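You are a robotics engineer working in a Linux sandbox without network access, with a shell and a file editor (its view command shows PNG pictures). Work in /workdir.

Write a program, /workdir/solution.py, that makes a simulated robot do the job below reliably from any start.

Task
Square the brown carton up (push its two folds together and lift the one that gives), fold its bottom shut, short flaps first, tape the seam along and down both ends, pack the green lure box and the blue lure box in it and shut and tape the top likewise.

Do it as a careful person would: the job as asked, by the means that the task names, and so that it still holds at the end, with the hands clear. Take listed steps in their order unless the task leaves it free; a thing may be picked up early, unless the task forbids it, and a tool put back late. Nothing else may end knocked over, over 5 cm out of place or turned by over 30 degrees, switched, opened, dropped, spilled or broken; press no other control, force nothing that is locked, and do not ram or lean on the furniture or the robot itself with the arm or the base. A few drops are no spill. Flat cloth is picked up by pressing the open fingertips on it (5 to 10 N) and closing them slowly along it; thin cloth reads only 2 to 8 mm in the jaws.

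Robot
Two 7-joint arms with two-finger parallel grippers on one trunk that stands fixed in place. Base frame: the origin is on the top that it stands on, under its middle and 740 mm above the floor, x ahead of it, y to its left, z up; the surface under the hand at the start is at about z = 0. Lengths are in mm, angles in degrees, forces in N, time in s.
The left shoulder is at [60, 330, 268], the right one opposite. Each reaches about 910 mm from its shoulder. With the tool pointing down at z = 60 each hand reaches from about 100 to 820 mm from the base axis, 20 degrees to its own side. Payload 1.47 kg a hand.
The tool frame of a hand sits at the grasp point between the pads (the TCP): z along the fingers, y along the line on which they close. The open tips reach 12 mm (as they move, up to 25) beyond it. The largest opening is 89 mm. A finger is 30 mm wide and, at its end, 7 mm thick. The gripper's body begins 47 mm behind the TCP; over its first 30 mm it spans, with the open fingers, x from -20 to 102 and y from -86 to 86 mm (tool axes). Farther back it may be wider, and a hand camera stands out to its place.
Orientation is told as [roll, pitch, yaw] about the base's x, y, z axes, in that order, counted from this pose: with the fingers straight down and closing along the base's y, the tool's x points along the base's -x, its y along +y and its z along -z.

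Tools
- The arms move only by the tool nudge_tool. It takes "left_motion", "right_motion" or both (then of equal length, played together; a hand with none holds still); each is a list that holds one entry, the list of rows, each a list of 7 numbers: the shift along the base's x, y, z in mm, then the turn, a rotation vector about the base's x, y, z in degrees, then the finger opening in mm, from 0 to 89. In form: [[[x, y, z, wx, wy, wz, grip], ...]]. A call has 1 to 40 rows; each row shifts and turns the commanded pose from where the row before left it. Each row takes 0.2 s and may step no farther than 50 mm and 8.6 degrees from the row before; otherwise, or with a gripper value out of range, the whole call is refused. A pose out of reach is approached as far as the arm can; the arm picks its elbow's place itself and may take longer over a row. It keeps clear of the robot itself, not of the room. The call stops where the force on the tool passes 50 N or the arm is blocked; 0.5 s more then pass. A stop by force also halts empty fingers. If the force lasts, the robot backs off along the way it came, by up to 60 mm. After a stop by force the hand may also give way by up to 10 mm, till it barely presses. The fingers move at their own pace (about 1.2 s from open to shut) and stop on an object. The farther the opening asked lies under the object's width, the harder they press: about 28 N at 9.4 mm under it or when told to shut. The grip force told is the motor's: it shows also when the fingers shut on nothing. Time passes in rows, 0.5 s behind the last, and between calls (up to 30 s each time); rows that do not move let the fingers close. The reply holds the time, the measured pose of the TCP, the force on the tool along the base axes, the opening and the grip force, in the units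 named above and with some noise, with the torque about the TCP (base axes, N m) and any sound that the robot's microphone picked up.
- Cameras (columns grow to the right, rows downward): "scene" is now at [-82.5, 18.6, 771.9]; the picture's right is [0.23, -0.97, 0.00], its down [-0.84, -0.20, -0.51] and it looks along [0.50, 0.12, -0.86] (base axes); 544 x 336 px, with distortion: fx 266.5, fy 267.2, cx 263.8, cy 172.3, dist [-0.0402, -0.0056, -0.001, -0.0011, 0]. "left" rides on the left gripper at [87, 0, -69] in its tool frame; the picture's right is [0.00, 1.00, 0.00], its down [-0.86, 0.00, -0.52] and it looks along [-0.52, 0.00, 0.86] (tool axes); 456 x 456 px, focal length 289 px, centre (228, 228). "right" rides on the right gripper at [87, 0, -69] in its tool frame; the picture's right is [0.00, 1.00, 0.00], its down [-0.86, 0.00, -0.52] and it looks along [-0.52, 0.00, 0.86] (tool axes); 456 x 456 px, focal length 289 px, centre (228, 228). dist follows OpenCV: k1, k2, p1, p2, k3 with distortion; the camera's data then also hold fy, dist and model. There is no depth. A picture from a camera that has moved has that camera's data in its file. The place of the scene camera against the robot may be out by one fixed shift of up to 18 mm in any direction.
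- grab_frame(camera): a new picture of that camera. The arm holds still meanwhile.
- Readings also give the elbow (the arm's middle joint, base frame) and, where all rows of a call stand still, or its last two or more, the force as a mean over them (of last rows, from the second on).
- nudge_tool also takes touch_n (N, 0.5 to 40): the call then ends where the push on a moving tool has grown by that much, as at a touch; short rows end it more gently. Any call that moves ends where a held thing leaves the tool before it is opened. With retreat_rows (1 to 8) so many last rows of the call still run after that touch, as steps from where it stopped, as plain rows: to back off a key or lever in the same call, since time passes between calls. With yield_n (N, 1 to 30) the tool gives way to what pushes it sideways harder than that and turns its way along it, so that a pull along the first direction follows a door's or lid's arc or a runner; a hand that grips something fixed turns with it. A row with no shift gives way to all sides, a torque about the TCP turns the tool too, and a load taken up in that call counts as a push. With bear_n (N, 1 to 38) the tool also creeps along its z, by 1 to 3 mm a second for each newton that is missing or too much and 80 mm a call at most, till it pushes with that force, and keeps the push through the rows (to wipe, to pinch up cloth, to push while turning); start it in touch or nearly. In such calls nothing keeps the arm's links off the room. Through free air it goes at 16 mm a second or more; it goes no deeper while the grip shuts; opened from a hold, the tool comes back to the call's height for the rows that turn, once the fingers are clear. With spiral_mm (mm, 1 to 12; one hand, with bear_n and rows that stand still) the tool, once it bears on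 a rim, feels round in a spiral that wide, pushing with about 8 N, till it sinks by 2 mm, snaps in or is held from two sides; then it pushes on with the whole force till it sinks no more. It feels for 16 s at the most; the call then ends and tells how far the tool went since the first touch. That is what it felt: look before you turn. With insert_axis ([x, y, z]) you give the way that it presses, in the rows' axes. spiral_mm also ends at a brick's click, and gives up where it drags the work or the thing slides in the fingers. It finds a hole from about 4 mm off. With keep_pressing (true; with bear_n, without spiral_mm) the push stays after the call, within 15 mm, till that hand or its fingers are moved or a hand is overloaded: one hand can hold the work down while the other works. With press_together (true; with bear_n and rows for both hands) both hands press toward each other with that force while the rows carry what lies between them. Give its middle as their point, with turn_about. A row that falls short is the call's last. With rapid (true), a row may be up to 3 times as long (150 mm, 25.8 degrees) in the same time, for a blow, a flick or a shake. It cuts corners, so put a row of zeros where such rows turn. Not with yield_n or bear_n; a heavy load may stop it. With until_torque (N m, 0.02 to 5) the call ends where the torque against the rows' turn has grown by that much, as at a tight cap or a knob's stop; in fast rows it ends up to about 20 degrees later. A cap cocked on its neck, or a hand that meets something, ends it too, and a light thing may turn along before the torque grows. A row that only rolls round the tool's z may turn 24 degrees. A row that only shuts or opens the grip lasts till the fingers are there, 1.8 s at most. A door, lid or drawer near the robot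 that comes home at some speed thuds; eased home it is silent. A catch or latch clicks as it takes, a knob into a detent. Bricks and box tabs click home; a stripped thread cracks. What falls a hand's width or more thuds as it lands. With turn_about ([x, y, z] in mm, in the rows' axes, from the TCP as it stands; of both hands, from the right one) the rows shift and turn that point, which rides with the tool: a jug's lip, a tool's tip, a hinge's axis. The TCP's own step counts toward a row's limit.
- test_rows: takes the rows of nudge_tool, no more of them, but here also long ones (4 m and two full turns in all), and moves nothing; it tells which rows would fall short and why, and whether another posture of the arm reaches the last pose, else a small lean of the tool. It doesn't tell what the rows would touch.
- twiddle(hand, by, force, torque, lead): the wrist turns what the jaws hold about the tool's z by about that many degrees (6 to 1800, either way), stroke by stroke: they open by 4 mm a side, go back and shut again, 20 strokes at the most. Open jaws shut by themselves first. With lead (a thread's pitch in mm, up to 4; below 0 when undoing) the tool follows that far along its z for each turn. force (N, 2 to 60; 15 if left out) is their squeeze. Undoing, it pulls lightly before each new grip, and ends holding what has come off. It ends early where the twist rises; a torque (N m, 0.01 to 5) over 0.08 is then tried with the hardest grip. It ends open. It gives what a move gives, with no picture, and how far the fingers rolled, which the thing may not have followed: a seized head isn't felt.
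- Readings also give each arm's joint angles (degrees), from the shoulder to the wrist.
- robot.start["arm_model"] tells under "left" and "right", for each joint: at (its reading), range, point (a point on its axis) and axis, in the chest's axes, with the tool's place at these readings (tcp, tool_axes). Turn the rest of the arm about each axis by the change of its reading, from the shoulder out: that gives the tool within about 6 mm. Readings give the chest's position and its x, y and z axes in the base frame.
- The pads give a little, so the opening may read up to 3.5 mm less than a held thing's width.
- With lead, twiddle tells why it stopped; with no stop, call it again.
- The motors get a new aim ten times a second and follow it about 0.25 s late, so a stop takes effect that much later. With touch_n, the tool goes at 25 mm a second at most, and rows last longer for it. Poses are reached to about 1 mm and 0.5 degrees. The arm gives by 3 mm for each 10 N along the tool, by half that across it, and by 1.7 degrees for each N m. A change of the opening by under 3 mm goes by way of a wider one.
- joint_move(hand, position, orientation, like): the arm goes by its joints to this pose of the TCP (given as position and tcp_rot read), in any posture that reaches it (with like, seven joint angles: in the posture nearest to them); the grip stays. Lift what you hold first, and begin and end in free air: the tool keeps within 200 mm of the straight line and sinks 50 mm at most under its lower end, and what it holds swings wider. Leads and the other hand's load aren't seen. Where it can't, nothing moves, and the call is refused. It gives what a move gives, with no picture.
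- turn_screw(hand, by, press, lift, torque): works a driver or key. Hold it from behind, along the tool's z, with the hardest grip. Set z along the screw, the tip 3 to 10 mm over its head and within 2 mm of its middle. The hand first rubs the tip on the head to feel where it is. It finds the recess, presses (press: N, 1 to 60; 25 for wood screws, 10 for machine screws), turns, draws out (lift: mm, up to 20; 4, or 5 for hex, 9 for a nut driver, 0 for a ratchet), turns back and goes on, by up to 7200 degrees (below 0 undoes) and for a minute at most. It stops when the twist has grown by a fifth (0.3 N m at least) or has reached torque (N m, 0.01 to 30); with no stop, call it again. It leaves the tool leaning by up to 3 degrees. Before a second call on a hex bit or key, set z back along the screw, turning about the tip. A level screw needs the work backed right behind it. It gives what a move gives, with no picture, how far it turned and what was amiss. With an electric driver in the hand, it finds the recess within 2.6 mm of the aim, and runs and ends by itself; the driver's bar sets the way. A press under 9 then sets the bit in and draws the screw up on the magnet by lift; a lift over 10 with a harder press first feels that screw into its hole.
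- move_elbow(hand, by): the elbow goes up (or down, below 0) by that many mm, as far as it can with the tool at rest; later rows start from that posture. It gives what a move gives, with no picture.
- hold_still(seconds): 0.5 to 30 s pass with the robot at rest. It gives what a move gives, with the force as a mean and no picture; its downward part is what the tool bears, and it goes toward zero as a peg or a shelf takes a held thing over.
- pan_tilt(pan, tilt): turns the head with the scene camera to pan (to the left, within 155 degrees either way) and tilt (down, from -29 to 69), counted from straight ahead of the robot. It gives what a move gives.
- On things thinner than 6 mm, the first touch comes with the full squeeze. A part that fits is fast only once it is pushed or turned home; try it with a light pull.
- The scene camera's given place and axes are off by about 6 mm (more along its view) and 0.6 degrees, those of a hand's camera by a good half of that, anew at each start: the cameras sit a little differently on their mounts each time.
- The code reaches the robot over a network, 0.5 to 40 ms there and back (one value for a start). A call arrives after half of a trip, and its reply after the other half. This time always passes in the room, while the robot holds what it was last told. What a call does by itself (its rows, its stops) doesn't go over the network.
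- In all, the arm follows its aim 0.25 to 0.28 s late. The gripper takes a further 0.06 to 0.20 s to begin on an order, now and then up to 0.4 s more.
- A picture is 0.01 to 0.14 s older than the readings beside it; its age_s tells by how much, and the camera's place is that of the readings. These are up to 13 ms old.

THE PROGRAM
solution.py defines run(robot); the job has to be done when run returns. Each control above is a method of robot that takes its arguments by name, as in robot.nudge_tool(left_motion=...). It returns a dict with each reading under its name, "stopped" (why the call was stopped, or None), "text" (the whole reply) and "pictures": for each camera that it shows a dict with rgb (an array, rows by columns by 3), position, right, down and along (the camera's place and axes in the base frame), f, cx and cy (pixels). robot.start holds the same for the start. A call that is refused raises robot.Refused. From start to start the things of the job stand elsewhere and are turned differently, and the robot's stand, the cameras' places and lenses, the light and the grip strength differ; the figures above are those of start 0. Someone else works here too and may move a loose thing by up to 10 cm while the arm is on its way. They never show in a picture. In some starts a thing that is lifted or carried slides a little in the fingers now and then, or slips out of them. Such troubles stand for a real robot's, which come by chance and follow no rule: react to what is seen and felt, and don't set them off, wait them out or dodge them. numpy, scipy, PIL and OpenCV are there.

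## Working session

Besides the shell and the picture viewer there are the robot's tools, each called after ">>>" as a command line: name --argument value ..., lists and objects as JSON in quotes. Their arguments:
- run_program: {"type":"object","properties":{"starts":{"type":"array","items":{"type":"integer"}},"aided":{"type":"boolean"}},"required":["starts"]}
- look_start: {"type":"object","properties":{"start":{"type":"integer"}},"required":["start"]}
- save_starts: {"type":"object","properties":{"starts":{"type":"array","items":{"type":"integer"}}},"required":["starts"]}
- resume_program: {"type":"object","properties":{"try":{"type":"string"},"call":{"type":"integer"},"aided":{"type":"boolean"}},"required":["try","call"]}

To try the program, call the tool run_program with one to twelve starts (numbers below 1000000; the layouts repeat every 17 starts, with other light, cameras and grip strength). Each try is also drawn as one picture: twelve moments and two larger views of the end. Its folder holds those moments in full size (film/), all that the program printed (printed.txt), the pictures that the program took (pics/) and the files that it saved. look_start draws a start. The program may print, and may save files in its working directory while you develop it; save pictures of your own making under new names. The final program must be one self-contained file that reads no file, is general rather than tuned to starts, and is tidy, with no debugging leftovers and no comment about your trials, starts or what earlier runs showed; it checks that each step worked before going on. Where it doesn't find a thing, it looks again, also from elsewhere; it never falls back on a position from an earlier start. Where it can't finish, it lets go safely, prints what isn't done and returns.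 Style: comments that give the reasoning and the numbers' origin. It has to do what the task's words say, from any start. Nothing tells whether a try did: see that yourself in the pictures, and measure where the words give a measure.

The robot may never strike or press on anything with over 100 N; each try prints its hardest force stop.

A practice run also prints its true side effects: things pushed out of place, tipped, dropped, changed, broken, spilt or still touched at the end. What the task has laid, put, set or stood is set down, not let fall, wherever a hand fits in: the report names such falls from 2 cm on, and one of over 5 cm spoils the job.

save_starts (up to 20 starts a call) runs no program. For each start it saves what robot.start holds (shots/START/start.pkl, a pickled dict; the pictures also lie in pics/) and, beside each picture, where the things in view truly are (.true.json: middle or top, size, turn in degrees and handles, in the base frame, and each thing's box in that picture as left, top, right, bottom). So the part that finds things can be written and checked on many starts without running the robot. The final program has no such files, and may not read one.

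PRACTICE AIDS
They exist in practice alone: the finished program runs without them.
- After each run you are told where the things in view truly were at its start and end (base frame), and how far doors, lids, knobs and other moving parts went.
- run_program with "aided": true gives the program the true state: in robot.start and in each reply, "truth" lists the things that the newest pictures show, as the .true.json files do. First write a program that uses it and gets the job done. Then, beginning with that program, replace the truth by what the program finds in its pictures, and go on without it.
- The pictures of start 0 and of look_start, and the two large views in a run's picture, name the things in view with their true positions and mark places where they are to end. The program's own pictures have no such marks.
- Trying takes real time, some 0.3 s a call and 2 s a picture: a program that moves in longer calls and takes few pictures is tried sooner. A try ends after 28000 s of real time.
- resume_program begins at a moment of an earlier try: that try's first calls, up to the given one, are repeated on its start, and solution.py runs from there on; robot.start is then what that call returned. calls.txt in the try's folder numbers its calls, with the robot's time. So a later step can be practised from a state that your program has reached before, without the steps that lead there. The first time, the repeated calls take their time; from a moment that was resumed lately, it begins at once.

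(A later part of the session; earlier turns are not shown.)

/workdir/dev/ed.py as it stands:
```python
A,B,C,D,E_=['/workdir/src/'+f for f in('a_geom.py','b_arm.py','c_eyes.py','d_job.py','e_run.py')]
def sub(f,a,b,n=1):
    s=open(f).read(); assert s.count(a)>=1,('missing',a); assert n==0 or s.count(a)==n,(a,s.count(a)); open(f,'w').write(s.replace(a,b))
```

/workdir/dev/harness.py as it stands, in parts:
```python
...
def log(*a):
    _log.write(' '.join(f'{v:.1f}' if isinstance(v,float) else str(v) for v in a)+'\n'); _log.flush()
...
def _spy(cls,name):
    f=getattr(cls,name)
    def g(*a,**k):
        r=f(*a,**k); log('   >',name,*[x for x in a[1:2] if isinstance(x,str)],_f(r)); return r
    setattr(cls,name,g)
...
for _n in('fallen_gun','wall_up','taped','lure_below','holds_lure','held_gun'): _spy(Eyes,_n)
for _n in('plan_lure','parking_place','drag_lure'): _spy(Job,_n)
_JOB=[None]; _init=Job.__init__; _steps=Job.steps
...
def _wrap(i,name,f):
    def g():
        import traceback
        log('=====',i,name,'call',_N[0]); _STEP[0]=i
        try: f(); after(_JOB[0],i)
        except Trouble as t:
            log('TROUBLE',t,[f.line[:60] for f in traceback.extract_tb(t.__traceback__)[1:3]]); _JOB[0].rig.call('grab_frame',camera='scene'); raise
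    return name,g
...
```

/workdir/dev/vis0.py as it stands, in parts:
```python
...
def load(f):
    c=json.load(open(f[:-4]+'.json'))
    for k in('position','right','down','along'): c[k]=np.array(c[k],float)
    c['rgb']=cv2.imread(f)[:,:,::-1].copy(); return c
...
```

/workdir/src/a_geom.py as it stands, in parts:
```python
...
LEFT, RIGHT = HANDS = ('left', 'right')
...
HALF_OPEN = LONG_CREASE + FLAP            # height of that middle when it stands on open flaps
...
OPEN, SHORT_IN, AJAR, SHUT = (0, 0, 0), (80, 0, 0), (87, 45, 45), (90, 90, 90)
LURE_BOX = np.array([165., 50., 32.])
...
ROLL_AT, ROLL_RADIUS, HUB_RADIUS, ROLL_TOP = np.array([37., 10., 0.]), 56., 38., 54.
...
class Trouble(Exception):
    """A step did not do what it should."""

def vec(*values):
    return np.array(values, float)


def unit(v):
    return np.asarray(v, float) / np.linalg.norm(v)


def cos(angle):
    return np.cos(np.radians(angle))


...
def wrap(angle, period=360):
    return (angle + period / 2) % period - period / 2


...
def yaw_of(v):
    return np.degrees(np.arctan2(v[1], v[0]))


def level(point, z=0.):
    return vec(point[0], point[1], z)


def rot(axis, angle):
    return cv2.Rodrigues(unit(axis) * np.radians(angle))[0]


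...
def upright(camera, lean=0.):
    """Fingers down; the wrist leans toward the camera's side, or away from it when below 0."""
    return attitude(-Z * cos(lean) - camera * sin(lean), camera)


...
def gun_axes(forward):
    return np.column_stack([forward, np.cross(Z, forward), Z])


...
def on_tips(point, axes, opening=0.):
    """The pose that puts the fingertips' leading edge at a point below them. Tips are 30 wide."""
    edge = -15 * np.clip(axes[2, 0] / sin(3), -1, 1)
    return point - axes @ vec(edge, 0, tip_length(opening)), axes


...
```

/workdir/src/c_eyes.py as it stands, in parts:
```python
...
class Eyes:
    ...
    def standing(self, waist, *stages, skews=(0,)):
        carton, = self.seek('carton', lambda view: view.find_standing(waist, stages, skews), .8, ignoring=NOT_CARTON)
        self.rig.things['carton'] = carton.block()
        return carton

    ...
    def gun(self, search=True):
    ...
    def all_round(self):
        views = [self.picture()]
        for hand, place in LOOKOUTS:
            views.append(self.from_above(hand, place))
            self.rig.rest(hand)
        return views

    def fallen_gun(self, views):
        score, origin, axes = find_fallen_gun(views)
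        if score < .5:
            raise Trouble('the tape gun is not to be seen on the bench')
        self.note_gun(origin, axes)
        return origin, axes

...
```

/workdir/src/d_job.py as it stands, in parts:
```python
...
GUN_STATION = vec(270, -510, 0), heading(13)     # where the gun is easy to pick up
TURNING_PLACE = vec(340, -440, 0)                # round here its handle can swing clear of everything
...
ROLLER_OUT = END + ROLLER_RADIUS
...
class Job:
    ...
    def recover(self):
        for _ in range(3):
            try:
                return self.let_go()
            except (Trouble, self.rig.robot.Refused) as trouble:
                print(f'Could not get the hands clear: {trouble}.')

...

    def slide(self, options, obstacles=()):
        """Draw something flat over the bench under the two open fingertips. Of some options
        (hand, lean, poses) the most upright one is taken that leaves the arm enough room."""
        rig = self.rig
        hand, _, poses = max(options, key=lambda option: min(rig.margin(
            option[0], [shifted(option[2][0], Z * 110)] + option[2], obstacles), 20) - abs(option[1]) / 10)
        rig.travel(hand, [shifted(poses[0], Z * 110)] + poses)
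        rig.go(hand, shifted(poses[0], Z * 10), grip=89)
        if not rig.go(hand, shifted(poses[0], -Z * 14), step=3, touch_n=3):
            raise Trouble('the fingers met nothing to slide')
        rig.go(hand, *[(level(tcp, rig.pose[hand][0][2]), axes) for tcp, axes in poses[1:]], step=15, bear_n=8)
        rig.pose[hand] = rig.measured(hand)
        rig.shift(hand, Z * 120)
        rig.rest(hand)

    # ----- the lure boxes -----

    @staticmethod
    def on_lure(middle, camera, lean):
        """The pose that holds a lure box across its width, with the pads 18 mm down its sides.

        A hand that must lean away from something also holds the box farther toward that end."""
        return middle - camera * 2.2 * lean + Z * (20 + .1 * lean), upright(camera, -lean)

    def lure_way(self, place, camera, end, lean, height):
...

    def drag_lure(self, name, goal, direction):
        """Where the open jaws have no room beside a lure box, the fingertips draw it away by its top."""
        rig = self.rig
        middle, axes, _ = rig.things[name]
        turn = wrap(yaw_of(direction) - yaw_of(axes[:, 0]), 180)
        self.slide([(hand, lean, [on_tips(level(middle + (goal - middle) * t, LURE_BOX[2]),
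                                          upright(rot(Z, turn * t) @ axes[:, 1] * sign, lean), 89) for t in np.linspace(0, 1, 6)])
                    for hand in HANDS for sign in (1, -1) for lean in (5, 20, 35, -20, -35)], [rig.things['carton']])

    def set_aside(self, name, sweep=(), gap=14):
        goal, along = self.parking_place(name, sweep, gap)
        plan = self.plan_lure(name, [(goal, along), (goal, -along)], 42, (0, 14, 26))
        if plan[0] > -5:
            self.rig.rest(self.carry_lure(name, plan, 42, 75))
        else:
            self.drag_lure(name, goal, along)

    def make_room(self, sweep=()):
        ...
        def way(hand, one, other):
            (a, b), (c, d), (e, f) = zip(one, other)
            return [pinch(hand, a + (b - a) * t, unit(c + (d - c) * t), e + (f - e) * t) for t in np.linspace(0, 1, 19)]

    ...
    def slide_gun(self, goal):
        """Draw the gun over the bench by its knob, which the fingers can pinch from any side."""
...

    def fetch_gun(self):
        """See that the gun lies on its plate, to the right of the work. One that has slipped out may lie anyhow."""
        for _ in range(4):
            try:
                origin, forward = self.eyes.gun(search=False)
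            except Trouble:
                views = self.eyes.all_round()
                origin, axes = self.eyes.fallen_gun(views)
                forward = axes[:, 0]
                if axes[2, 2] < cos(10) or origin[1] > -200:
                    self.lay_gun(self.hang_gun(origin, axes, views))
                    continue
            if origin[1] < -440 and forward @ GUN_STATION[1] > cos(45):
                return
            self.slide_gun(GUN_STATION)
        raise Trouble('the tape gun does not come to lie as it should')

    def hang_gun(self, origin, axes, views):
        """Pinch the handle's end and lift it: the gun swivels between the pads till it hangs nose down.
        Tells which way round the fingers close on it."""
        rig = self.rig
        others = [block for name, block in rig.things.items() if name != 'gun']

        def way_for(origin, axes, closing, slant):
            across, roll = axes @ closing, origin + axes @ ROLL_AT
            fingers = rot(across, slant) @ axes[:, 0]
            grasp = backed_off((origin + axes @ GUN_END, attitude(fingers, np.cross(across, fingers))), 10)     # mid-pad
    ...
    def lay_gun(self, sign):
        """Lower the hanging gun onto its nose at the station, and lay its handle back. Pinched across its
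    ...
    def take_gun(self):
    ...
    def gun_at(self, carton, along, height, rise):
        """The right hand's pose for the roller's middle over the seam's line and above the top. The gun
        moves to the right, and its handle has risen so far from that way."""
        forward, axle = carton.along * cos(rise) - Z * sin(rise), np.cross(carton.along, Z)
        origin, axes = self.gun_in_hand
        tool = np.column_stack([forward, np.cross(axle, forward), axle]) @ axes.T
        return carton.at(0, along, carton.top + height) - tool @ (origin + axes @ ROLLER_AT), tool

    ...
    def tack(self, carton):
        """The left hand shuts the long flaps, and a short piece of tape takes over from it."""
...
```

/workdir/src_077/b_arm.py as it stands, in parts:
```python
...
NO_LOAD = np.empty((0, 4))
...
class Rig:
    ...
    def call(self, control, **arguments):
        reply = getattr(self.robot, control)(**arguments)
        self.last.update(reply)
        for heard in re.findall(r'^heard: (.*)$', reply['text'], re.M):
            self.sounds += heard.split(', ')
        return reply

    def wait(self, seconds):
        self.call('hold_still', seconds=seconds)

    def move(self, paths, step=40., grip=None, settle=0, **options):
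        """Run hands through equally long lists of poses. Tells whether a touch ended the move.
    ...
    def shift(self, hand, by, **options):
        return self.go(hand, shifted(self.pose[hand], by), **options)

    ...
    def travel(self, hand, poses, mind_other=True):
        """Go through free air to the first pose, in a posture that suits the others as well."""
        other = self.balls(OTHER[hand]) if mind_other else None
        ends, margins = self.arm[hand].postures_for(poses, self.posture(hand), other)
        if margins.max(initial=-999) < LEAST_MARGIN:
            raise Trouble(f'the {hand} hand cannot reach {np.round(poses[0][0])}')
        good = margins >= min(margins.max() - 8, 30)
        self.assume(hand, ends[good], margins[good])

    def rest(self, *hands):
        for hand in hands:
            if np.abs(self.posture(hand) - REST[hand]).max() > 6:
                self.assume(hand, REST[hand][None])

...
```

>>> resume_program --try "075_start54" --call 244

```text
start 54: the program ran to its end; ended at 505 s after 44 calls; force stops 0; side effects: order carton front bottom is still touched; tape gun is still touched; picture: runs/079_start54/film.png
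truly, at the start (base frame, mm): green lure box middle [201.0, 44.0, 16.0], turned -157.0 degrees; brown carton inside top [87.0, -140.0, 79.0], turned -102.0 degrees; blue lure box middle [188.0, 212.0, 16.0], turned 109.0 degrees; yellow wiping cloth middle [581.0, 126.0, 22.0]; carton leaflet middle [550.0, -220.0, 133.0], turned -93.0 degrees; washing basket middle [622.0, 214.0, 25.0], turned -90.0 degrees; blue wiping cloth middle [623.0, 269.0, 21.0]; red sock middle [437.0, 313.0, 22.0]; brown carton back top flap middle [172.0, -312.0, 11.0], turned to 0.0 degrees (shut 90.0, open 0.0); red tape gun middle [239.0, -555.0, 29.0], turned 17.0 degrees; brown carton front top flap middle [203.0, -165.0, 2.0], turned to 0.0 degrees (shut 90.0, open 0.0); brown carton left top flap middle [206.0, -130.0, 8.0], turned to 0.0 degrees (shut 90.0, open 0.0); brown carton back wall middle [92.0, -295.0, 11.0], turned to 178.0 degrees (shut 90.0, open 0.0); brown carton left wall middle [130.0, -114.0, 8.0], turned to 2.0 degrees (shut 90.0, open 0.0)
truly, at the end (base frame, mm): brown carton middle [223.0, -35.0, 119.0], turned -91.0 degrees; green lure box middle [71.0, 119.0, 16.0], turned -179.0 degrees; brown carton inside top [300.0, -36.0, 156.0], turned -91.0 degrees; blue lure box middle [236.0, 237.0, 16.0], turned 90.0 degrees; brown carton front bottom flap middle [261.0, -36.0, 162.0], turned to 90.3 degrees (shut 90.0, open 0.0); red tape gun middle [294.0, -336.0, 403.0], turned 89.0 degrees; brown carton back bottom flap middle [339.0, -37.0, 162.0], turned to 90.0 degrees (shut 90.0, open 0.0); brown carton right bottom flap middle [299.0, -110.0, 158.0], turned to 90.0 degrees (shut 90.0, open 0.0); brown carton left wall middle [302.0, 75.0, 119.0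], turned to 89.9 degrees (shut 90.0, open 0.0); brown carton front top flap middle [224.0, -35.0, 38.0], turned to 0.5 degrees (shut 90.0, open 0.0); brown carton left top flap middle [302.0, 75.0, 42.0], turned to 0.3 degrees (shut 90.0, open 0.0); carton leaflet middle [550.0, -220.0, 133.0], turned -93.0 degrees; yellow wiping cloth middle [581.0, 126.0, 22.0]; red sock middle [437.0, 313.0, 22.0]
truly, parts that move: brown carton back top flap turns from 90 (shut) to 0 (open) degrees: 0 at the start, 0 to 0 on the way, 0 at the end; brown carton front top flap turns from 90 (shut) to 0 (open) degrees: 0 at the start, 0 to 0.5 on the way, 0.5 at the end; brown carton left top flap turns from 90 (shut) to 0 (open) degrees: 0 at the start, 0 to 0.3 on the way, 0.3 at the end; brown carton back wall turns from 90 (shut) to 0 (open) degrees: 178 at the start, 178 to 178 on the way, 178 at the end; brown carton left wall turns from 90 (shut) to 0 (open) degrees: 2 at the start, 2 to 89.9 on the way, 89.9 at the end; brown carton front bottom flap turns from 90 (shut) to 0 (open) degrees: 90.3 at the start, 90.3 to 90.3 on the way, 90.3 at the end; brown carton back bottom flap turns from 90 (shut) to 0 (open) degrees: 90.1 at the start, 90 to 90.1 on the way, 90 at the end; brown carton right bottom flap turns from 90 (shut) to 0 (open) degrees: 90 at the start, 90 to 90 on the way, 90 at the end
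```

```bash
cd /workdir; cat runs/079_start54/log.txt | cut -c1-150
```

```text
1 [296.6, -286.5, 277.0] [0.8, -0.9, -4.1] [-0.51, -0.02, -0.06] 22.4 22.7 [] None
2 [295.6, -292.6, 277.2] [0.1, 0.3, -4.0] [-0.32, 0.01, 0.01] 22.0 23.2 [] None
3 [295.9, -300.1, 276.2] [-0.4, 0.4, -4.0] [-0.3, -0.01, -0.02] 22.0 23.3 [] None
4 [296.6, -308.1, 276.8] [-0.7, -0.3, -3.5] [-0.33, -0.03, -0.01] 22.0 23.0 [] None
5 [296.0, -312.4, 282.0] [0.5, 0.7, -4.3] [-0.29, 0.0, 0.0] 22.0 22.5 [] None
6 [295.8, -316.6, 288.8] [-0.1, -0.5, -5.0] [-0.29, 0.0, 0.03] 22.0 23.1 [] None
7 [296.1, -321.1, 294.5] [1.3, -0.1, -3.3] [-0.28, -0.02, -0.02] 22.0 23.1 [] None
8 [296.4, -325.1, 300.1] [0.1, -0.2, -4.5] [-0.29, 0.01, 0.01] 22.0 23.3 [] None
9 [295.5, -329.2, 304.9] [-0.4, 0.0, -3.1] [-0.3, 0.0, 0.04] 22.0 23.0 [] None
10 [295.7, -333.2, 311.4] [-0.7, 0.0, -3.0] [-0.29, -0.03, 0.01] 22.0 22.8 [] None
11 [295.7, -337.1, 318.1] [-0.2, 0.3, -3.6] [-0.33, -0.01, -0.01] 22.0 22.7 [] None
12 [296.1, -342.5, 323.0] [-0.3, 0.5, -4.0] [-0.28, -0.02, 0.01] 22.0 22.8 [] None
13 [295.7, -345.6, 329.2] [0.4, -0.4, -5.0] [-0.28, 0.0, -0.02] 22.0 23.0 [] None
14 [296.8, -350.0, 334.3] [-0.7, -0.2, -5.0] [-0.3, 0.01, 0.01] 22.0 22.8 [] None
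15 [296.4, -354.2, 340.4] [0.9, 0.3, -3.8] [-0.28, -0.03, 0.0] 22.0 23.1 ['snap'] None
16 [296.2, -357.7, 346.2] [0.0, 0.1, -4.1] [-0.31, -0.02, -0.03] 22.0 22.6 [] None
17 [296.7, -363.1, 359.3] [-0.2, 0.4, -4.2] [-0.32, -0.01, -0.02] 22.0 23.2 [] None
18 [296.8, -368.5, 372.8] [-0.3, -0.5, -3.7] [-0.27, -0.02, -0.02] 22.0 23.0 [] None
19 [296.3, -372.7, 385.8] [-0.7, -0.2, -3.1] [-0.3, -0.03, -0.01] 22.0 23.4 [] None
20 [295.9, -377.7, 399.2] [-0.1, 0.4, -4.1] [-0.3, 0.0, 0.01] 22.0 23.5 [] None
21 [296.0, -383.3, 411.7] [0.9, 0.6, -4.6] [-0.32, 0.01, -0.01] 22.0 23.4 [] None
22 [296.3, -388.4, 424.0] [0.4, -0.6, -3.7] [-0.31, -0.02, -0.03] 22.0 22.7 [] None
```

```bash
cd /workdir/dev; cat > e30.py <<'E'
from ed import *
s=open(D).read()
a=s.index('    def fetch_gun(self):'); b=s.index('    def hang_gun(')
s=s[:a]+'''    def fetch_gun(self):
        """See that the gun lies on its plate, to the right of the work. One that has slipped out may lie anyhow."""
        for _ in range(6):
            try:
                origin, forward = self.eyes.gun(search=False)
                axes = gun_axes(forward)
            except Trouble:
                views = self.eyes.all_round()
                origin, axes = self.eyes.fallen_gun(views)
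            on_plate = axes[2, 2] > cos(10)
            if on_plate and origin[1] < -440 and axes[:, 0] @ GUN_STATION[1] > cos(45):
                return
            try:
                if on_plate:
                    self.slide_gun(GUN_STATION)
                else:
                    self.lay_gun(self.hang_gun(origin, axes, views))
            except OutOfReach:
                if self.put_back:
                    raise
                roll = origin + axes @ (ROLL_AT + Z * 29)
                top = roll + Z * (29 * abs(axes[2, 2]) + ROLL_RADIUS * np.hypot(*axes[2, :2]))
                self.drag(top, TURNING_PLACE, level(axes[:, 0]), np.clip(wrap(yaw_of(GUN_STATION[1]) - yaw_of(axes[:, 0])), -40, 40), 16)
        raise Trouble('the tape gun does not come to lie as it should')

'''+s[b:]
a=s.index('    def drag_lure('); b=s.index('    def set_aside(')
s=s[:a]+s[b:]
s=s.replace('''            self.drag_lure(name, goal, along)
''','''            middle, axes, _ = self.rig.things[name]
            self.drag(level(middle, LURE_BOX[2]), goal, axes[:, 0], wrap(yaw_of(along) - yaw_of(axes[:, 0]), 180))
''')
s=s.replace("    def slide(self, options, obstacles=()):","    def slide(self, options, obstacles=(), force=8):").replace("step=15, bear_n=8)","step=15, bear_n=force)")
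s=s.replace('''    # ----- the lure boxes -----
''','''    def drag(self, top, goal, along, turn, force=8):
        """Where the jaws cannot get at a thing, the fingertips draw it away by its top, turning it on the way."""
        self.slide([(hand, lean, [on_tips(top + level(goal - top) * t, upright(rot(Z, turn * t + side) @ unit(along), lean), 89)
                                  for t in np.linspace(0, 1, 6)])
                    for hand in HANDS for side in (90, -90) for lean in (5, 20, 35, -20, -35)], [self.rig.things['carton']], force)

    # ----- the lure boxes -----
''')
open(D,'w').write(s)
sub(A,'''def vec(*values):''','''class OutOfReach(Trouble):
    """No posture of the arm suits a move."""


def vec(*values):''')
sub(B,"raise Trouble(f'the {hand} hand cannot reach","raise OutOfReach(f'the {hand} hand cannot reach")
sub('/workdir/dev/harness.py',"'drag_lure'","'drag'")
E
PYTHONPATH=. python3 e30.py
cat > h_cycles.py <<'E'

# practice only: drop the gun from taping poses again and again and fetch it
def _truth(job):
    for cam in('scene',RIGHT):
        t=[t for t in job.rig.call('grab_frame',camera=cam).get('truth',[]) if 'gun' in t['name']]
        if t: return t[0]['centre'],t[0]['yaw'],t[0]['tilt']
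def _cycles(self):
    rig=self.rig; rs=np.random.RandomState(int(abs(self.gun_home[0][0]*1000))%9999)
    for k in range(CYCLES):
        self.take_gun(); carton=self.eyes.standing(HALF_OPEN,AJAR,SHUT)
        if k==0: self.tack(carton); rig.rest(LEFT); st=(-190,80,45)
        else:
            st=(-ROLLER_OUT-rs.uniform(55,110),rs.uniform(0,70),rs.uniform(35,50))
            rig.travel(RIGHT,[self.gun_at(carton,*st)])
        rig.load[RIGHT]=NO_LOAD; self.put_back=None
        with contextlib.suppress(Trouble): rig.shift(RIGHT,vec(0,-40,60)*rs.uniform(.3,1),grip=89,step=rs.uniform(10,30))
        rig.wait(2); self.recover(); t0=rig.last['time_s']
        log('DROP',k,_truth(self))
        for a in range(4):
            try: self.fetch_gun(); break
            except (Trouble,rig.robot.Refused) as t: log('TROUBLE',t); self.recover()
        else: log('LOST',k,_truth(self)); return
        log('FETCHED',k,_truth(self),rig.last['time_s']-t0)
_s0=Job.steps
Job.steps=lambda self:_s0(self)+[_wrap(6,'cycles',lambda:_once(self))]
def _once(self):
    try: _cycles(self)
    except Trouble as t: log('CYCLE TROUBLE',t); self.recover()
CYCLES=4
for _n in('slide_gun','hang_gun','lay_gun'): _spy(Job,_n)
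E
./b 0 5 0 h_cycles.py
```

```text
ok
```

>>> run_program --starts '[75,76,77,78,79,80,81,82]' --aided true

```text
start 75: the program ran to its end; ended at 639 s after 280 calls; force stops 0; side effects: none; picture: runs/080_start75/film.png
truly, at the start (base frame, mm): green lure box middle [192.0, 120.0, 16.0], turned 162.0 degrees; brown carton inside top [113.0, -149.0, 79.0], turned -72.0 degrees; blue lure box middle [249.0, 267.0, 16.0], turned 92.0 degrees; carton leaflet middle [595.0, -173.0, 133.0], turned -96.0 degrees; yellow wiping cloth middle [581.0, 176.0, 22.0]; brown carton back top flap middle [272.0, -254.0, 11.0], turned to 0.0 degrees (shut 90.0, open 0.0); red sock middle [437.0, 363.0, 22.0]; brown carton front top flap middle [225.0, -112.0, 2.0], turned to 0.0 degrees (shut 90.0, open 0.0); brown carton left top flap middle [210.0, -80.0, 8.0], turned to 0.0 degrees (shut 90.0, open 0.0); washing basket middle [622.0, 264.0, 25.0], turned -90.0 degrees; blue wiping cloth middle [624.0, 318.0, 21.0]; brown carton back wall middle [195.0, -280.0, 11.0], turned to 178.0 degrees (shut 90.0, open 0.0); brown carton left wall middle [137.0, -104.0, 8.0], turned to 2.0 degrees (shut 90.0, open 0.0); brown carton back bottom flap middle [118.0, -305.0, 11.0], turned to 0.0 degrees (shut 90.0, open 0.0); red tape gun middle [275.0, -505.0, 29.0], turned 17.0 degrees
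truly, at the end (base frame, mm): brown carton middle [225.0, -7.0, 119.0], turned -88.0 degrees; green lure box middle [112.0, 115.0, 16.0], turned 60.0 degrees; brown carton inside top [301.0, -4.0, 156.0], turned -88.0 degrees; blue lure box middle [281.0, 325.0, 16.0], turned 30.0 degrees; red tape gun middle [326.0, -271.0, 49.0], turned -84.0 degrees; red sock middle [437.0, 363.0, 22.0]; red sock middle [420.0, -670.0, 24.0]; brown carton left wall middle [298.0, 107.0, 119.0], turned to 89.6 degrees (shut 90.0, open 0.0); brown carton left bottom flap middle [299.0, 69.0, 158.0], turned to 90.0 degrees (shut 90.0, open 0.0); brown carton right wall middle [305.0, -116.0, 119.0], turned to 89.6 degrees (shut 90.0, open 0.0); teal t-shirt middle [626.0, -580.0, 39.0]; shirt basket middle [622.0, -576.0, 35.0], turned -90.0 degrees; brown carton right bottom flap middle [304.0, -78.0, 158.0], turned to 90.0 degrees (shut 90.0, open 0.0)
truly, parts that move: brown carton back top flap turns from 90 (shut) to 0 (open) degrees: 0 at the start, 0 to 3.5 on the way, 0.7 at the end; brown carton front top flap turns from 90 (shut) to 0 (open) degrees: 0 at the start, -2 to 1.3 on the way, 0.8 at the end; brown carton left top flap turns from 90 (shut) to 0 (open) degrees: 0 at the start, 0 to 0.4 on the way, 0.3 at the end; brown carton back wall turns from 90 (shut) to 0 (open) degrees: 178 at the start, 50.1 to 178 on the way, 90.4 at the end; brown carton left wall turns from 90 (shut) to 0 (open) degrees: 2 at the start, 2 to 129.9 on the way, 89.6 at the end; brown carton back bottom flap turns from 90 (shut) to 0 (open) degrees: 0 at the start, -0.5 to 90.3 on the way, 90.3 at the end; brown carton right top flap turns from 90 (shut) to 0 (open) degrees: -0 at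 the start, -0 to 1.5 on the way, 1.5 at the end; brown carton right wall turns from 90 (shut) to 0 (open) degrees: 2 at the start, 2 to 129.9 on the way, 89.6 at the end
The carton is packed and taped.

start 76: the program ran to its end; ended at 392 s after 185 calls; force stops 0; side effects: none; picture: runs/080_start76/film.png
truly, at the start (base frame, mm): green lure box middle [312.0, 116.0, 16.0], turned -176.0 degrees; brown carton inside top [133.0, -132.0, 79.0], turned -69.0 degrees; blue lure box middle [295.0, 238.0, 16.0], turned -19.0 degrees; carton leaflet middle [617.0, -185.0, 133.0], turned -91.0 degrees; brown carton back top flap middle [297.0, -230.0, 11.0], turned to 0.0 degrees (shut 90.0, open 0.0); yellow wiping cloth middle [581.0, 176.0, 22.0]; red sock middle [437.0, 363.0, 22.0]; brown carton front top flap middle [244.0, -90.0, 2.0], turned to 0.0 degrees (shut 90.0, open 0.0); brown carton back wall middle [220.0, -259.0, 11.0], turned to 178.0 degrees (shut 90.0, open 0.0); brown carton left top flap middle [228.0, -58.0, 8.0], turned to 0.0 degrees (shut 90.0, open 0.0); washing basket middle [622.0, 264.0, 25.0], turned -90.0 degrees; blue wiping cloth middle [623.0, 319.0, 21.0]; brown carton left wall middle [155.0, -86.0, 8.0], turned to 2.0 degrees (shut 90.0, open 0.0); brown carton back bottom flap middle [144.0, -288.0, 11.0], turned to 0.0 degrees (shut 90.0, open 0.0); brown carton front bottom flap middle [91.0, -147.0, 2.0], turned to 0.0 degrees (shut 90.0, open 0.0); brown carton left bottom flap middle [83.0, -113.0, 8.0], turned to 0.0 degrees (shut 90.0, open 0.0)
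truly, at the end (base frame, mm): brown carton middle [225.0, -37.0, 119.0], turned -92.0 degrees; green lure box middle [116.0, 120.0, 16.0], turned -120.0 degrees; brown carton inside top [302.0, -39.0, 156.0], turned -92.0 degrees; blue lure box middle [263.0, 314.0, 16.0], turned 0.0 degrees; red tape gun middle [266.0, -515.0, 29.0], turned 14.0 degrees; red sock middle [437.0, 363.0, 22.0]; red sock middle [421.0, -670.0, 24.0]; brown carton right bottom flap middle [300.0, -113.0, 161.0], turned to 86.0 degrees (shut 90.0, open 0.0); teal t-shirt middle [626.0, -579.0, 39.0]; brown carton left wall middle [305.0, 72.0, 119.0], turned to 89.8 degrees (shut 90.0, open 0.0); shirt basket middle [622.0, -576.0, 35.0], turned -90.0 degrees; brown carton left bottom flap middle [304.0, 34.0, 161.0], turned to 86.0 degrees (shut 90.0, open 0.0); brown carton right top flap middle [298.0, -151.0, 42.0], turned to -0.0 degrees (shut 90.0, open 0.0)
truly, parts that move: brown carton back top flap turns from 90 (shut) to 0 (open) degrees: 0 at the start, 0 to 1.7 on the way, 1.4 at the end; brown carton front top flap turns from 90 (shut) to 0 (open) degrees: 0 at the start, 0 to 0.7 on the way, 0.3 at the end; brown carton back wall turns from 90 (shut) to 0 (open) degrees: 178 at the start, 48.2 to 178 on the way, 90.2 at the end; brown carton left top flap turns from 90 (shut) to 0 (open) degrees: 0 at the start, 0 to 0.4 on the way, 0.3 at the end; brown carton left wall turns from 90 (shut) to 0 (open) degrees: 2 at the start, 2 to 131.8 on the way, 89.8 at the end; brown carton back bottom flap turns from 90 (shut) to 0 (open) degrees: 0 at the start, -1 to 72.4 on the way, 39.6 at the end; brown carton front bottom flap turns from 90 (shut) to 0 (open) degrees: 0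 at the start, 0 to 72.1 on the way, 39.5 at the end; brown carton left bottom flap turns from 90 (shut) to 0 (open) degrees: 0 at the start, -6 to 147.4 on the way, 86 at the end
Could not slide the carton into place and set the head camera: stopped in row 2 (left hand): the held thing left the tool; the commanded pose is now the measured one.
The carton is packed and taped.

start 77: the program ran to its end; ended at 498 s after 240 calls; force stops 0; side effects: none; picture: runs/080_start77/film.png
truly, at the start (base frame, mm): green lure box middle [262.0, 151.0, 16.0], turned 1.0 degrees; brown carton inside top [112.0, -154.0, 79.0], turned -100.0 degrees; blue lure box middle [255.0, 330.0, 16.0], turned -124.0 degrees; carton leaflet middle [574.0, -167.0, 133.0], turned -93.0 degrees; brown carton front top flap middle [228.0, -175.0, 2.0], turned to 0.0 degrees (shut 90.0, open 0.0); brown carton left top flap middle [231.0, -140.0, 8.0], turned to 0.0 degrees (shut 90.0, open 0.0); brown carton back top flap middle [202.0, -323.0, 11.0], turned to 0.0 degrees (shut 90.0, open 0.0); yellow wiping cloth middle [581.0, 176.0, 22.0]; red sock middle [437.0, 363.0, 22.0]; brown carton left wall middle [154.0, -126.0, 8.0], turned to 2.0 degrees (shut 90.0, open 0.0); teal t-shirt middle [626.0, -579.0, 39.0]; washing basket middle [622.0, 264.0, 25.0], turned -90.0 degrees; shirt basket middle [622.0, -576.0, 35.0], turned -90.0 degrees; brown carton back wall middle [122.0, -308.0, 11.0], turned to 178.0 degrees (shut 90.0, open 0.0); red tape gun middle [195.0, -517.0, 29.0], turned -6.0 degrees; blue wiping cloth middle [623.0, 319.0, 21.0]
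truly, at the end (base frame, mm): brown carton middle [205.0, -3.0, 119.0], turned -93.0 degrees; green lure box middle [143.0, 131.0, 16.0], turned 60.0 degrees; brown carton inside top [282.0, -7.0, 156.0], turned -93.0 degrees; blue lure box middle [255.0, 330.0, 16.0], turned -124.0 degrees; red sock middle [437.0, 363.0, 22.0]; red sock middle [421.0, -670.0, 24.0]; brown carton left wall middle [287.0, 105.0, 119.0], turned to 89.8 degrees (shut 90.0, open 0.0); brown carton left bottom flap middle [285.0, 67.0, 158.0], turned to 90.0 degrees (shut 90.0, open 0.0); red tape gun middle [385.0, -174.0, 27.0], turned -119.0 degrees; teal t-shirt middle [626.0, -579.0, 39.0]; brown carton right wall middle [277.0, -119.0, 119.0], turned to 89.8 degrees (shut 90.0, open 0.0); shirt basket middle [622.0, -576.0, 35.0], turned -90.0 degrees; brown carton right bottom flap middle [279.0, -80.0, 158.0], turned to 90.0 degrees (shut 90.0, open 0.0)
truly, parts that move: brown carton front top flap turns from 90 (shut) to 0 (open) degrees: 0 at the start, -2.1 to 1.5 on the way, 1.3 at the end; brown carton left top flap turns from 90 (shut) to 0 (open) degrees: 0 at the start, 0 to 0.4 on the way, 0.3 at the end; brown carton back top flap turns from 90 (shut) to 0 (open) degrees: 0 at the start, -0.8 to 3.5 on the way, -0.8 at the end; brown carton left wall turns from 90 (shut) to 0 (open) degrees: 2 at the start, 2 to 131.4 on the way, 89.8 at the end; brown carton back wall turns from 90 (shut) to 0 (open) degrees: 178 at the start, 48.6 to 178 on the way, 90.2 at the end; brown carton left bottom flap turns from 90 (shut) to 0 (open) degrees: 0 at the start, -6 to 146.9 on the way, 90 at the end; brown carton front bottom flap turns from 90 (shut) to 0 (open) degrees: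 0 at the start, 0 to 90.3 on the way, 90.3 at the end; brown carton back bottom flap turns from 90 (shut) to 0 (open) degrees: 0 at the start, -1.3 to 90.3 on the way, 90.3 at the end
The carton is packed and taped.

start 78: the program ran to its end; ended at 595 s after 306 calls; force stops 0; side effects: none; picture: runs/080_start78/film.png
truly, at the start (base frame, mm): green lure box middle [239.0, 184.0, 16.0], turned 12.0 degrees; brown carton inside top [93.0, -15.0, 79.0], turned -86.0 degrees; blue lure box middle [215.0, 334.0, 16.0], turned 152.0 degrees; carton leaflet middle [584.0, -113.0, 133.0], turned -91.0 degrees; teal t-shirt middle [626.0, -530.0, 39.0]; shirt basket middle [622.0, -526.0, 35.0], turned -90.0 degrees; red tape gun middle [187.0, -471.0, 29.0], turned 7.0 degrees; brown carton back top flap middle [221.0, -156.0, 11.0], turned to 0.0 degrees (shut 90.0, open 0.0)
truly, at the end (base frame, mm): brown carton middle [206.0, 20.0, 119.0], turned -91.0 degrees; green lure box middle [170.0, 179.0, 16.0], turned 1.0 degrees; brown carton inside top [283.0, 19.0, 156.0], turned -91.0 degrees; blue lure box middle [215.0, 334.0, 16.0], turned 152.0 degrees; red tape gun middle [272.0, -509.0, 29.0], turned 13.0 degrees; red sock middle [437.0, 413.0, 22.0]; red sock middle [420.0, -620.0, 24.0]; brown carton left wall middle [285.0, 129.0, 119.0], turned to 88.7 degrees (shut 90.0, open 0.0); brown carton left bottom flap middle [283.0, 91.0, 158.0], turned to 90.0 degrees (shut 90.0, open 0.0); teal t-shirt middle [626.0, -530.0, 39.0]; brown carton left top flap middle [285.0, 129.0, 42.0], turned to 0.3 degrees (shut 90.0, open 0.0); shirt basket middle [622.0, -526.0, 35.0], turned -90.0 degrees
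truly, parts that move: brown carton back top flap turns from 90 (shut) to 0 (open) degrees: 0 at the start, 0 to 3.2 on the way, 0.4 at the end; brown carton front top flap turns from 90 (shut) to 0 (open) degrees: 0 at the start, -1.7 to 1.4 on the way, 1.3 at the end; brown carton left top flap turns from 90 (shut) to 0 (open) degrees: 0 at the start, 0 to 0.4 on the way, 0.3 at the end; brown carton back wall turns from 90 (shut) to 0 (open) degrees: 178 at the start, 48.3 to 178 on the way, 91.3 at the end; brown carton left wall turns from 90 (shut) to 0 (open) degrees: 2 at the start, 2 to 131.7 on the way, 88.7 at the end; brown carton back bottom flap turns from 90 (shut) to 0 (open) degrees: 0 at the start, -0.6 to 90.3 on the way, 90.3 at the end; brown carton front bottom flap turns from 90 (shut) to 0 (open) degrees: 0 at the start, 0 to 90.3 on the way, 90.3 at the end; brown carton left bottom flap turns from 90 (shut) to 0 (open) degrees: 0 at the start, -5.9 to 147.5 on the way, 90 at the end
The carton is packed and taped.

start 79: the program ran to its end; ended at 539 s after 251 calls; force stops 1, the hardest at 50 N; side effects: none; picture: runs/080_start79/film.png
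truly, at the start (base frame, mm): green lure box middle [227.0, 159.0, 16.0], turned 157.0 degrees; brown carton inside top [112.0, -88.0, 79.0], turned -114.0 degrees; blue lure box middle [273.0, 328.0, 16.0], turned 38.0 degrees; carton leaflet middle [565.0, -162.0, 133.0], turned -87.0 degrees; red sock middle [437.0, 363.0, 22.0]; yellow wiping cloth middle [581.0, 176.0, 22.0]; washing basket middle [622.0, 264.0, 25.0], turned -90.0 degrees; blue wiping cloth middle [623.0, 319.0, 21.0]; brown carton left top flap middle [231.0, -103.0, 8.0], turned to 0.0 degrees (shut 90.0, open 0.0); brown carton front top flap middle [220.0, -136.0, 2.0], turned to 0.0 degrees (shut 90.0, open 0.0); brown carton left wall middle [160.0, -71.0, 8.0], turned to 2.0 degrees (shut 90.0, open 0.0); brown carton left bottom flap middle [90.0, -40.0, 8.0], turned to 0.0 degrees (shut 90.0, open 0.0); brown carton back top flap middle [160.0, -273.0, 11.0], turned to 0.0 degrees (shut 90.0, open 0.0)
truly, at the end (base frame, mm): brown carton middle [244.0, 45.0, 119.0], turned -65.0 degrees; green lure box middle [174.0, 191.0, 16.0], turned -172.0 degrees; brown carton inside top [313.0, 78.0, 156.0], turned -65.0 degrees; blue lure box middle [273.0, 328.0, 16.0], turned 38.0 degrees; brown carton left wall middle [266.0, 179.0, 119.0], turned to 89.9 degrees (shut 90.0, open 0.0); brown carton left bottom flap middle [282.0, 145.0, 158.0], turned to 90.0 degrees (shut 90.0, open 0.0); red sock middle [437.0, 363.0, 22.0]; red sock middle [421.0, -670.0, 24.0]; brown carton back bottom flap middle [348.0, 94.0, 162.0], turned to 90.3 degrees (shut 90.0, open 0.0); brown carton back wall middle [383.0, 111.0, 119.0], turned to 90.1 degrees (shut 90.0, open 0.0); brown carton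 front bottom flap middle [278.0, 62.0, 162.0], turned to 90.3 degrees (shut 90.0, open 0.0); red tape gun middle [353.0, -154.0, 49.0], turned -140.0 degrees; teal t-shirt middle [626.0, -579.0, 39.0]; shirt basket middle [622.0, -576.0, 35.0], turned -90.0 degrees
truly, parts that move: brown carton left top flap turns from 90 (shut) to 0 (open) degrees: 0 at the start, 0 to 1.1 on the way, 1.1 at the end; brown carton front top flap turns from 90 (shut) to 0 (open) degrees: 0 at the start, -2.2 to 1.7 on the way, 1.2 at the end; brown carton left wall turns from 90 (shut) to 0 (open) degrees: 2 at the start, 2 to 130.9 on the way, 89.9 at the end; brown carton left bottom flap turns from 90 (shut) to 0 (open) degrees: 0 at the start, -5.9 to 146.8 on the way, 90 at the end; brown carton back top flap turns from 90 (shut) to 0 (open) degrees: 0 at the start, 0 to 4.1 on the way, 0.4 at the end; brown carton right top flap turns from 90 (shut) to 0 (open) degrees: -0 at the start, -0.1 to -0 on the way, -0.1 at the end; brown carton front bottom flap turns from 90 (shut) to 0 (open) degrees: 0 at the start, 0 to 90.3 on the way, 90.3 at the end; brown carton back wall turns from 90 (shut) to 0 (open) degrees: 178 at the start, 49.1 to 178 on the way, 90.1 at the end
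The carton is packed and taped.

start 80: the program ran to its end; ended at 489 s after 228 calls; force stops 0; side effects: none; picture: runs/080_start80/film.png
truly, at the start (base frame, mm): green lure box middle [311.0, 236.0, 16.0], turned -118.0 degrees; brown carton inside top [129.0, -136.0, 79.0], turned -67.0 degrees; blue lure box middle [183.0, 260.0, 16.0], turned 107.0 degrees; carton leaflet middle [584.0, -159.0, 133.0], turned -89.0 degrees; red sock middle [437.0, 363.0, 22.0]; teal t-shirt middle [626.0, -580.0, 39.0]; shirt basket middle [622.0, -576.0, 35.0], turned -90.0 degrees; brown carton back top flap middle [297.0, -226.0, 11.0], turned to 0.0 degrees (shut 90.0, open 0.0); yellow wiping cloth middle [581.0, 176.0, 22.0]; blue wiping cloth middle [624.0, 318.0, 21.0]; washing basket middle [622.0, 264.0, 25.0], turned -90.0 degrees; brown carton back wall middle [222.0, -259.0, 11.0], turned to 178.0 degrees (shut 90.0, open 0.0); red sock middle [420.0, -670.0, 24.0]; red tape gun middle [177.0, -525.0, 29.0], turned 1.0 degrees; brown carton front top flap middle [237.0, -89.0, 2.0], turned to 0.0 degrees (shut 90.0, open 0.0)
truly, at the end (base frame, mm): brown carton middle [222.0, -34.0, 119.0], turned -91.0 degrees; green lure box middle [85.0, 121.0, 16.0], turned -180.0 degrees; brown carton inside top [299.0, -35.0, 156.0], turned -91.0 degrees; blue lure box middle [183.0, 260.0, 16.0], turned 107.0 degrees; red sock middle [437.0, 363.0, 22.0]; red sock middle [420.0, -670.0, 24.0]; brown carton right wall middle [298.0, -147.0, 119.0], turned to 89.2 degrees (shut 90.0, open 0.0); red tape gun middle [388.0, -199.0, 29.0], turned -122.0 degrees; brown carton right bottom flap middle [299.0, -109.0, 158.0], turned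 to 90.0 degrees (shut 90.0, open 0.0); brown carton left wall middle [301.0, 76.0, 119.0], turned to 89.2 degrees (shut 90.0, open 0.0); teal t-shirt middle [626.0, -580.0, 39.0]; shirt basket middle [622.0, -576.0, 35.0], turned -90.0 degrees; brown carton left bottom flap middle [300.0, 38.0, 158.0], turned to 90.0 degrees (shut 90.0, open 0.0)
truly, parts that move: brown carton back top flap turns from 90 (shut) to 0 (open) degrees: 0 at the start, 0 to 3.1 on the way, 0.5 at the end; brown carton back wall turns from 90 (shut) to 0 (open) degrees: 178 at the start, 48.3 to 178 on the way, 90.8 at the end; brown carton front top flap turns from 90 (shut) to 0 (open) degrees: 0 at the start, -2 to 1 on the way, 0.8 at the end; brown carton left top flap turns from 90 (shut) to 0 (open) degrees: 0 at the start, 0 to 0.4 on the way, 0.3 at the end; brown carton left wall turns from 90 (shut) to 0 (open) degrees: 2 at the start, 2 to 131.7 on the way, 89.2 at the end; brown carton back bottom flap turns from 90 (shut) to 0 (open) degrees: 0 at the start, -1.1 to 90.3 on the way, 90.3 at the end; brown carton front bottom flap turns from 90 (shut) to 0 (open) degrees: 0 at the start, 0 to 90.3 on the way, 90.3 at the end; brown carton left bottom flap turns from 90 (shut) to 0 (open) degrees: 0 at the start, -6 to 147.5 on the way, 90 at the end
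The carton is packed and taped.

start 81: the program ran to its end; ended at 603 s after 309 calls; force stops 0; side effects: none; picture: runs/080_start81/film.png
truly, at the start (base frame, mm): green lure box middle [299.0, 163.0, 16.0], turned 111.0 degrees; brown carton inside top [121.0, -77.0, 79.0], turned -73.0 degrees; blue lure box middle [111.0, 149.0, 16.0], turned -171.0 degrees; red sock middle [437.0, 313.0, 22.0]; blue wiping cloth middle [623.0, 269.0, 21.0]; washing basket middle [622.0, 214.0, 25.0], turned -90.0 degrees; yellow wiping cloth middle [581.0, 126.0, 22.0]; carton leaflet middle [583.0, -216.0, 133.0], turned -82.0 degrees; brown carton back top flap middle [279.0, -184.0, 11.0], turned to 0.0 degrees (shut 90.0, open 0.0); brown carton back wall middle [202.0, -208.0, 11.0], turned to 178.0 degrees (shut 90.0, open 0.0); brown carton front top flap middle [234.0, -41.0, 2.0], turned to 0.0 degrees (shut 90.0, open 0.0); brown carton left top flap middle [220.0, -9.0, 8.0], turned to 0.0 degrees (shut 90.0, open 0.0); brown carton left wall middle [146.0, -32.0, 8.0], turned to 2.0 degrees (shut 90.0, open 0.0); brown carton back bottom flap middle [124.0, -233.0, 11.0], turned to 0.0 degrees (shut 90.0, open 0.0); brown carton front bottom flap middle [79.0, -90.0, 2.0], turned to 0.0 degrees (shut 90.0, open 0.0)
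truly, at the end (base frame, mm): brown carton middle [213.0, 85.0, 119.0], turned -57.0 degrees; green lure box middle [263.0, 315.0, 16.0], turned 180.0 degrees; brown carton inside top [277.0, 128.0, 156.0], turned -57.0 degrees; blue lure box middle [98.0, 178.0, 16.0], turned -149.0 degrees; brown carton left bottom flap middle [236.0, 189.0, 158.0], turned to 90.0 degrees (shut 90.0, open 0.0); brown carton back bottom flap middle [309.0, 149.0, 162.0], turned to 90.3 degrees (shut 90.0, open 0.0); brown carton back wall middle [341.0, 170.0, 119.0], turned to 90.2 degrees (shut 90.0, open 0.0); red sock middle [437.0, 313.0, 22.0]; brown carton front bottom flap middle [244.0, 106.0, 162.0], turned to 90.3 degrees (shut 90.0, open 0.0); red sock middle [421.0, -720.0, 24.0]; brown carton right bottom flap middle [317.0, 66.0, 158.0], turned to 90.0 degrees (shut 90.0, open 0.0); carton leaflet middle [585.0, -216.0, 133.0], turned -83.0 degrees; teal t-shirt middle [626.0, -629.0, 39.0]
truly, parts that move: brown carton back top flap turns from 90 (shut) to 0 (open) degrees: 0 at the start, -0.4 to 3.4 on the way, 0.4 at the end; brown carton back wall turns from 90 (shut) to 0 (open) degrees: 178 at the start, 48.5 to 178 on the way, 90.2 at the end; brown carton front top flap turns from 90 (shut) to 0 (open) degrees: 0 at the start, -1.9 to 1.4 on the way, 1 at the end; brown carton left top flap turns from 90 (shut) to 0 (open) degrees: 0 at the start, 0 to 1.5 on the way, 1.5 at the end; brown carton left wall turns from 90 (shut) to 0 (open) degrees: 2 at the start, 2 to 131.4 on the way, 89.8 at the end; brown carton back bottom flap turns from 90 (shut) to 0 (open) degrees: 0 at the start, -1.3 to 90.3 on the way, 90.3 at the end; brown carton front bottom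 flap turns from 90 (shut) to 0 (open) degrees: 0 at the start, 0 to 90.3 on the way, 90.3 at the end; brown carton right top flap turns from 90 (shut) to 0 (open) degrees: -0 at the start, -0 to 1.4 on the way, 1.4 at the end
The carton is packed and taped.

start 82: the program ran to its end; ended at 707 s after 352 calls; force stops 0; side effects: none; picture: runs/080_start82/film.png
truly, at the start (base frame, mm): green lure box middle [220.0, 101.0, 16.0], turned -159.0 degrees; brown carton inside top [92.0, -118.0, 79.0], turned -103.0 degrees; blue lure box middle [290.0, 314.0, 16.0], turned -31.0 degrees; carton leaflet middle [589.0, -159.0, 133.0], turned -94.0 degrees; red sock middle [437.0, 363.0, 22.0]; yellow wiping cloth middle [581.0, 176.0, 22.0]; brown carton left top flap middle [211.0, -110.0, 8.0], turned to 0.0 degrees (shut 90.0, open 0.0); brown carton front top flap middle [207.0, -145.0, 2.0], turned to 0.0 degrees (shut 90.0, open 0.0); washing basket middle [622.0, 264.0, 25.0], turned -90.0 degrees; blue wiping cloth middle [623.0, 319.0, 21.0]; brown carton back top flap middle [174.0, -291.0, 11.0], turned to 0.0 degrees (shut 90.0, open 0.0); brown carton left wall middle [136.0, -92.0, 8.0], turned to 2.0 degrees (shut 90.0, open 0.0)
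truly, at the end (base frame, mm): brown carton middle [228.0, 139.0, 119.0], turned -113.0 degrees; green lure box middle [69.0, 121.0, 16.0], turned 180.0 degrees; brown carton inside top [299.0, 110.0, 156.0], turned -113.0 degrees; blue lure box middle [262.0, 315.0, 16.0], turned -1.0 degrees; brown carton left bottom flap middle [327.0, 177.0, 158.0], turned to 90.0 degrees (shut 90.0, open 0.0); red sock middle [437.0, 363.0, 22.0]; brown carton front bottom flap middle [263.0, 125.0, 162.0], turned to 90.3 degrees (shut 90.0, open 0.0); red sock middle [421.0, -670.0, 24.0]; brown carton back bottom flap middle [334.0, 94.0, 162.0], turned to 90.3 degrees (shut 90.0, open 0.0); brown carton back wall middle [369.0, 79.0, 119.0], turned to 90.2 degrees (shut 90.0, open 0.0); teal t-shirt middle [626.0, -579.0, 39.0]; brown carton front top flap middle [229.0, 139.0, 38.0], turned to 1.4 degrees (shut 90.0, open 0.0); brown carton right bottom flap middle [270.0, 42.0, 158.0], turned to 90.0 degrees (shut 90.0, open 0.0); shirt basket middle [622.0, -576.0, 35.0], turned -90.0 degrees
truly, parts that move: brown carton left top flap turns from 90 (shut) to 0 (open) degrees: 0 at the start, 0 to 0.4 on the way, 0.3 at the end; brown carton front top flap turns from 90 (shut) to 0 (open) degrees: 0 at the start, -1.8 to 1.5 on the way, 1.4 at the end; brown carton back top flap turns from 90 (shut) to 0 (open) degrees: 0 at the start, 0 to 3.6 on the way, 0.4 at the end; brown carton left wall turns from 90 (shut) to 0 (open) degrees: 2 at the start, 2 to 131.4 on the way, 89.8 at the end; brown carton left bottom flap turns from 90 (shut) to 0 (open) degrees: 0 at the start, -6 to 147.3 on the way, 90 at the end; brown carton front bottom flap turns from 90 (shut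) to 0 (open) degrees: 0 at the start, 0 to 90.3 on the way, 90.3 at the end; brown carton back wall turns from 90 (shut) to 0 (open) degrees: 178 at the start, 48.6 to 178 on the way, 90.2 at the end; brown carton back bottom flap turns from 90 (shut) to 0 (open) degrees: 0 at the start, -1.3 to 90.3 on the way, 90.3 at the end
The carton is packed and taped.
```

```bash
cd /workdir/runs; for d in 080_*; do echo $d; grep -E "DROP|LOST|FETCHED|TROUBLE|Traceback|> (drag|slide_gun|hang_gun|lay_gun)" $d/log.txt | cut -c1-110 | uniq -c | sed 's/^ *1 /  /'; done
```

```text
080_start75
  DROP 0 ([313.0, -271.0, 49.0], -84.0, 90)
      2 TROUBLE the tape gun is not in the fingers
  TROUBLE the fingers met nothing to slide
  TROUBLE the tape gun is not in the fingers
  LOST 0 ([326.0, -271.0, 49.0], -84.0, 90)
080_start76
  TROUBLE stopped in row 2 (left hand): the held thing left the tool; the commanded pose is now the measured one
     > slide_gun None
  CYCLE TROUBLE stopped in row 7 (right hand): the held thing left the tool; the commanded pose is now the measu
080_start77
     > slide_gun None
  DROP 0 ([385.0, -174.0, 27.0], -119.0, 176)
      4 TROUBLE the tape gun is not to be seen on the bench
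  LOST 0 ([385.0, -174.0, 27.0], -119.0, 176)
080_start78
     > slide_gun None
  DROP 0 ([285.0, -262.0, 29.0], -133.0, 0)
     > slide_gun None
  FETCHED 0 ([271.0, -508.0, 29.0], 13.0, 0) 27.8
  DROP 1 ([283.0, -283.0, 29.0], -118.0, 0)
     > slide_gun None
  FETCHED 1 ([271.0, -509.0, 29.0], 13.0, 0) 27.6
  DROP 2 ([211.0, -300.0, 29.0], -118.0, 0)
     > drag None
     > slide_gun None
  FETCHED 2 ([271.0, -508.0, 29.0], 12.0, 0) 41.8
  DROP 3 ([234.0, -251.0, 29.0], -108.0, 0)
     > slide_gun None
  FETCHED 3 ([272.0, -509.0, 29.0], 13.0, 0) 27.4
080_start79
  DROP 0 ([393.0, -224.0, 49.0], -108.0, 90)
  TROUBLE stopped in row 3 (right hand): the force on the tool passed its limit at 50 N (the readings are from a
      3 TROUBLE the tape gun is not to be seen on the bench
  LOST 0 ([353.0, -154.0, 49.0], -140.0, 90)
080_start80
  DROP 0 ([388.0, -199.0, 29.0], -122.0, 0)
      4 TROUBLE the tape gun is not to be seen on the bench
  LOST 0 ([388.0, -199.0, 29.0], -122.0, 0)
080_start81
     > slide_gun None
  DROP 0 ([274.0, -185.0, 29.0], -127.0, 0)
     > slide_gun None
  FETCHED 0 ([276.0, -508.0, 29.0], 13.0, 0) 30.7
  DROP 1 ([263.0, -264.0, 29.0], -66.0, 0)
     > slide_gun None
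  FETCHED 1 ([273.0, -509.0, 29.0], 12.0, 0) 24.2
  DROP 2 None
      4 TROUBLE the tape gun is not to be seen on the bench
  LOST 2 None
080_start82
     > slide_gun None
  DROP 0 ([346.0, -235.0, 29.0], -118.0, 0)
     > slide_gun None
  FETCHED 0 ([269.0, -510.0, 29.0], 12.0, 0) 28.2
  DROP 1 None
     > drag None
     > hang_gun 1.00
     > lay_gun None
      4 TROUBLE the tape gun is not to be seen on the bench
  LOST 1 None
```

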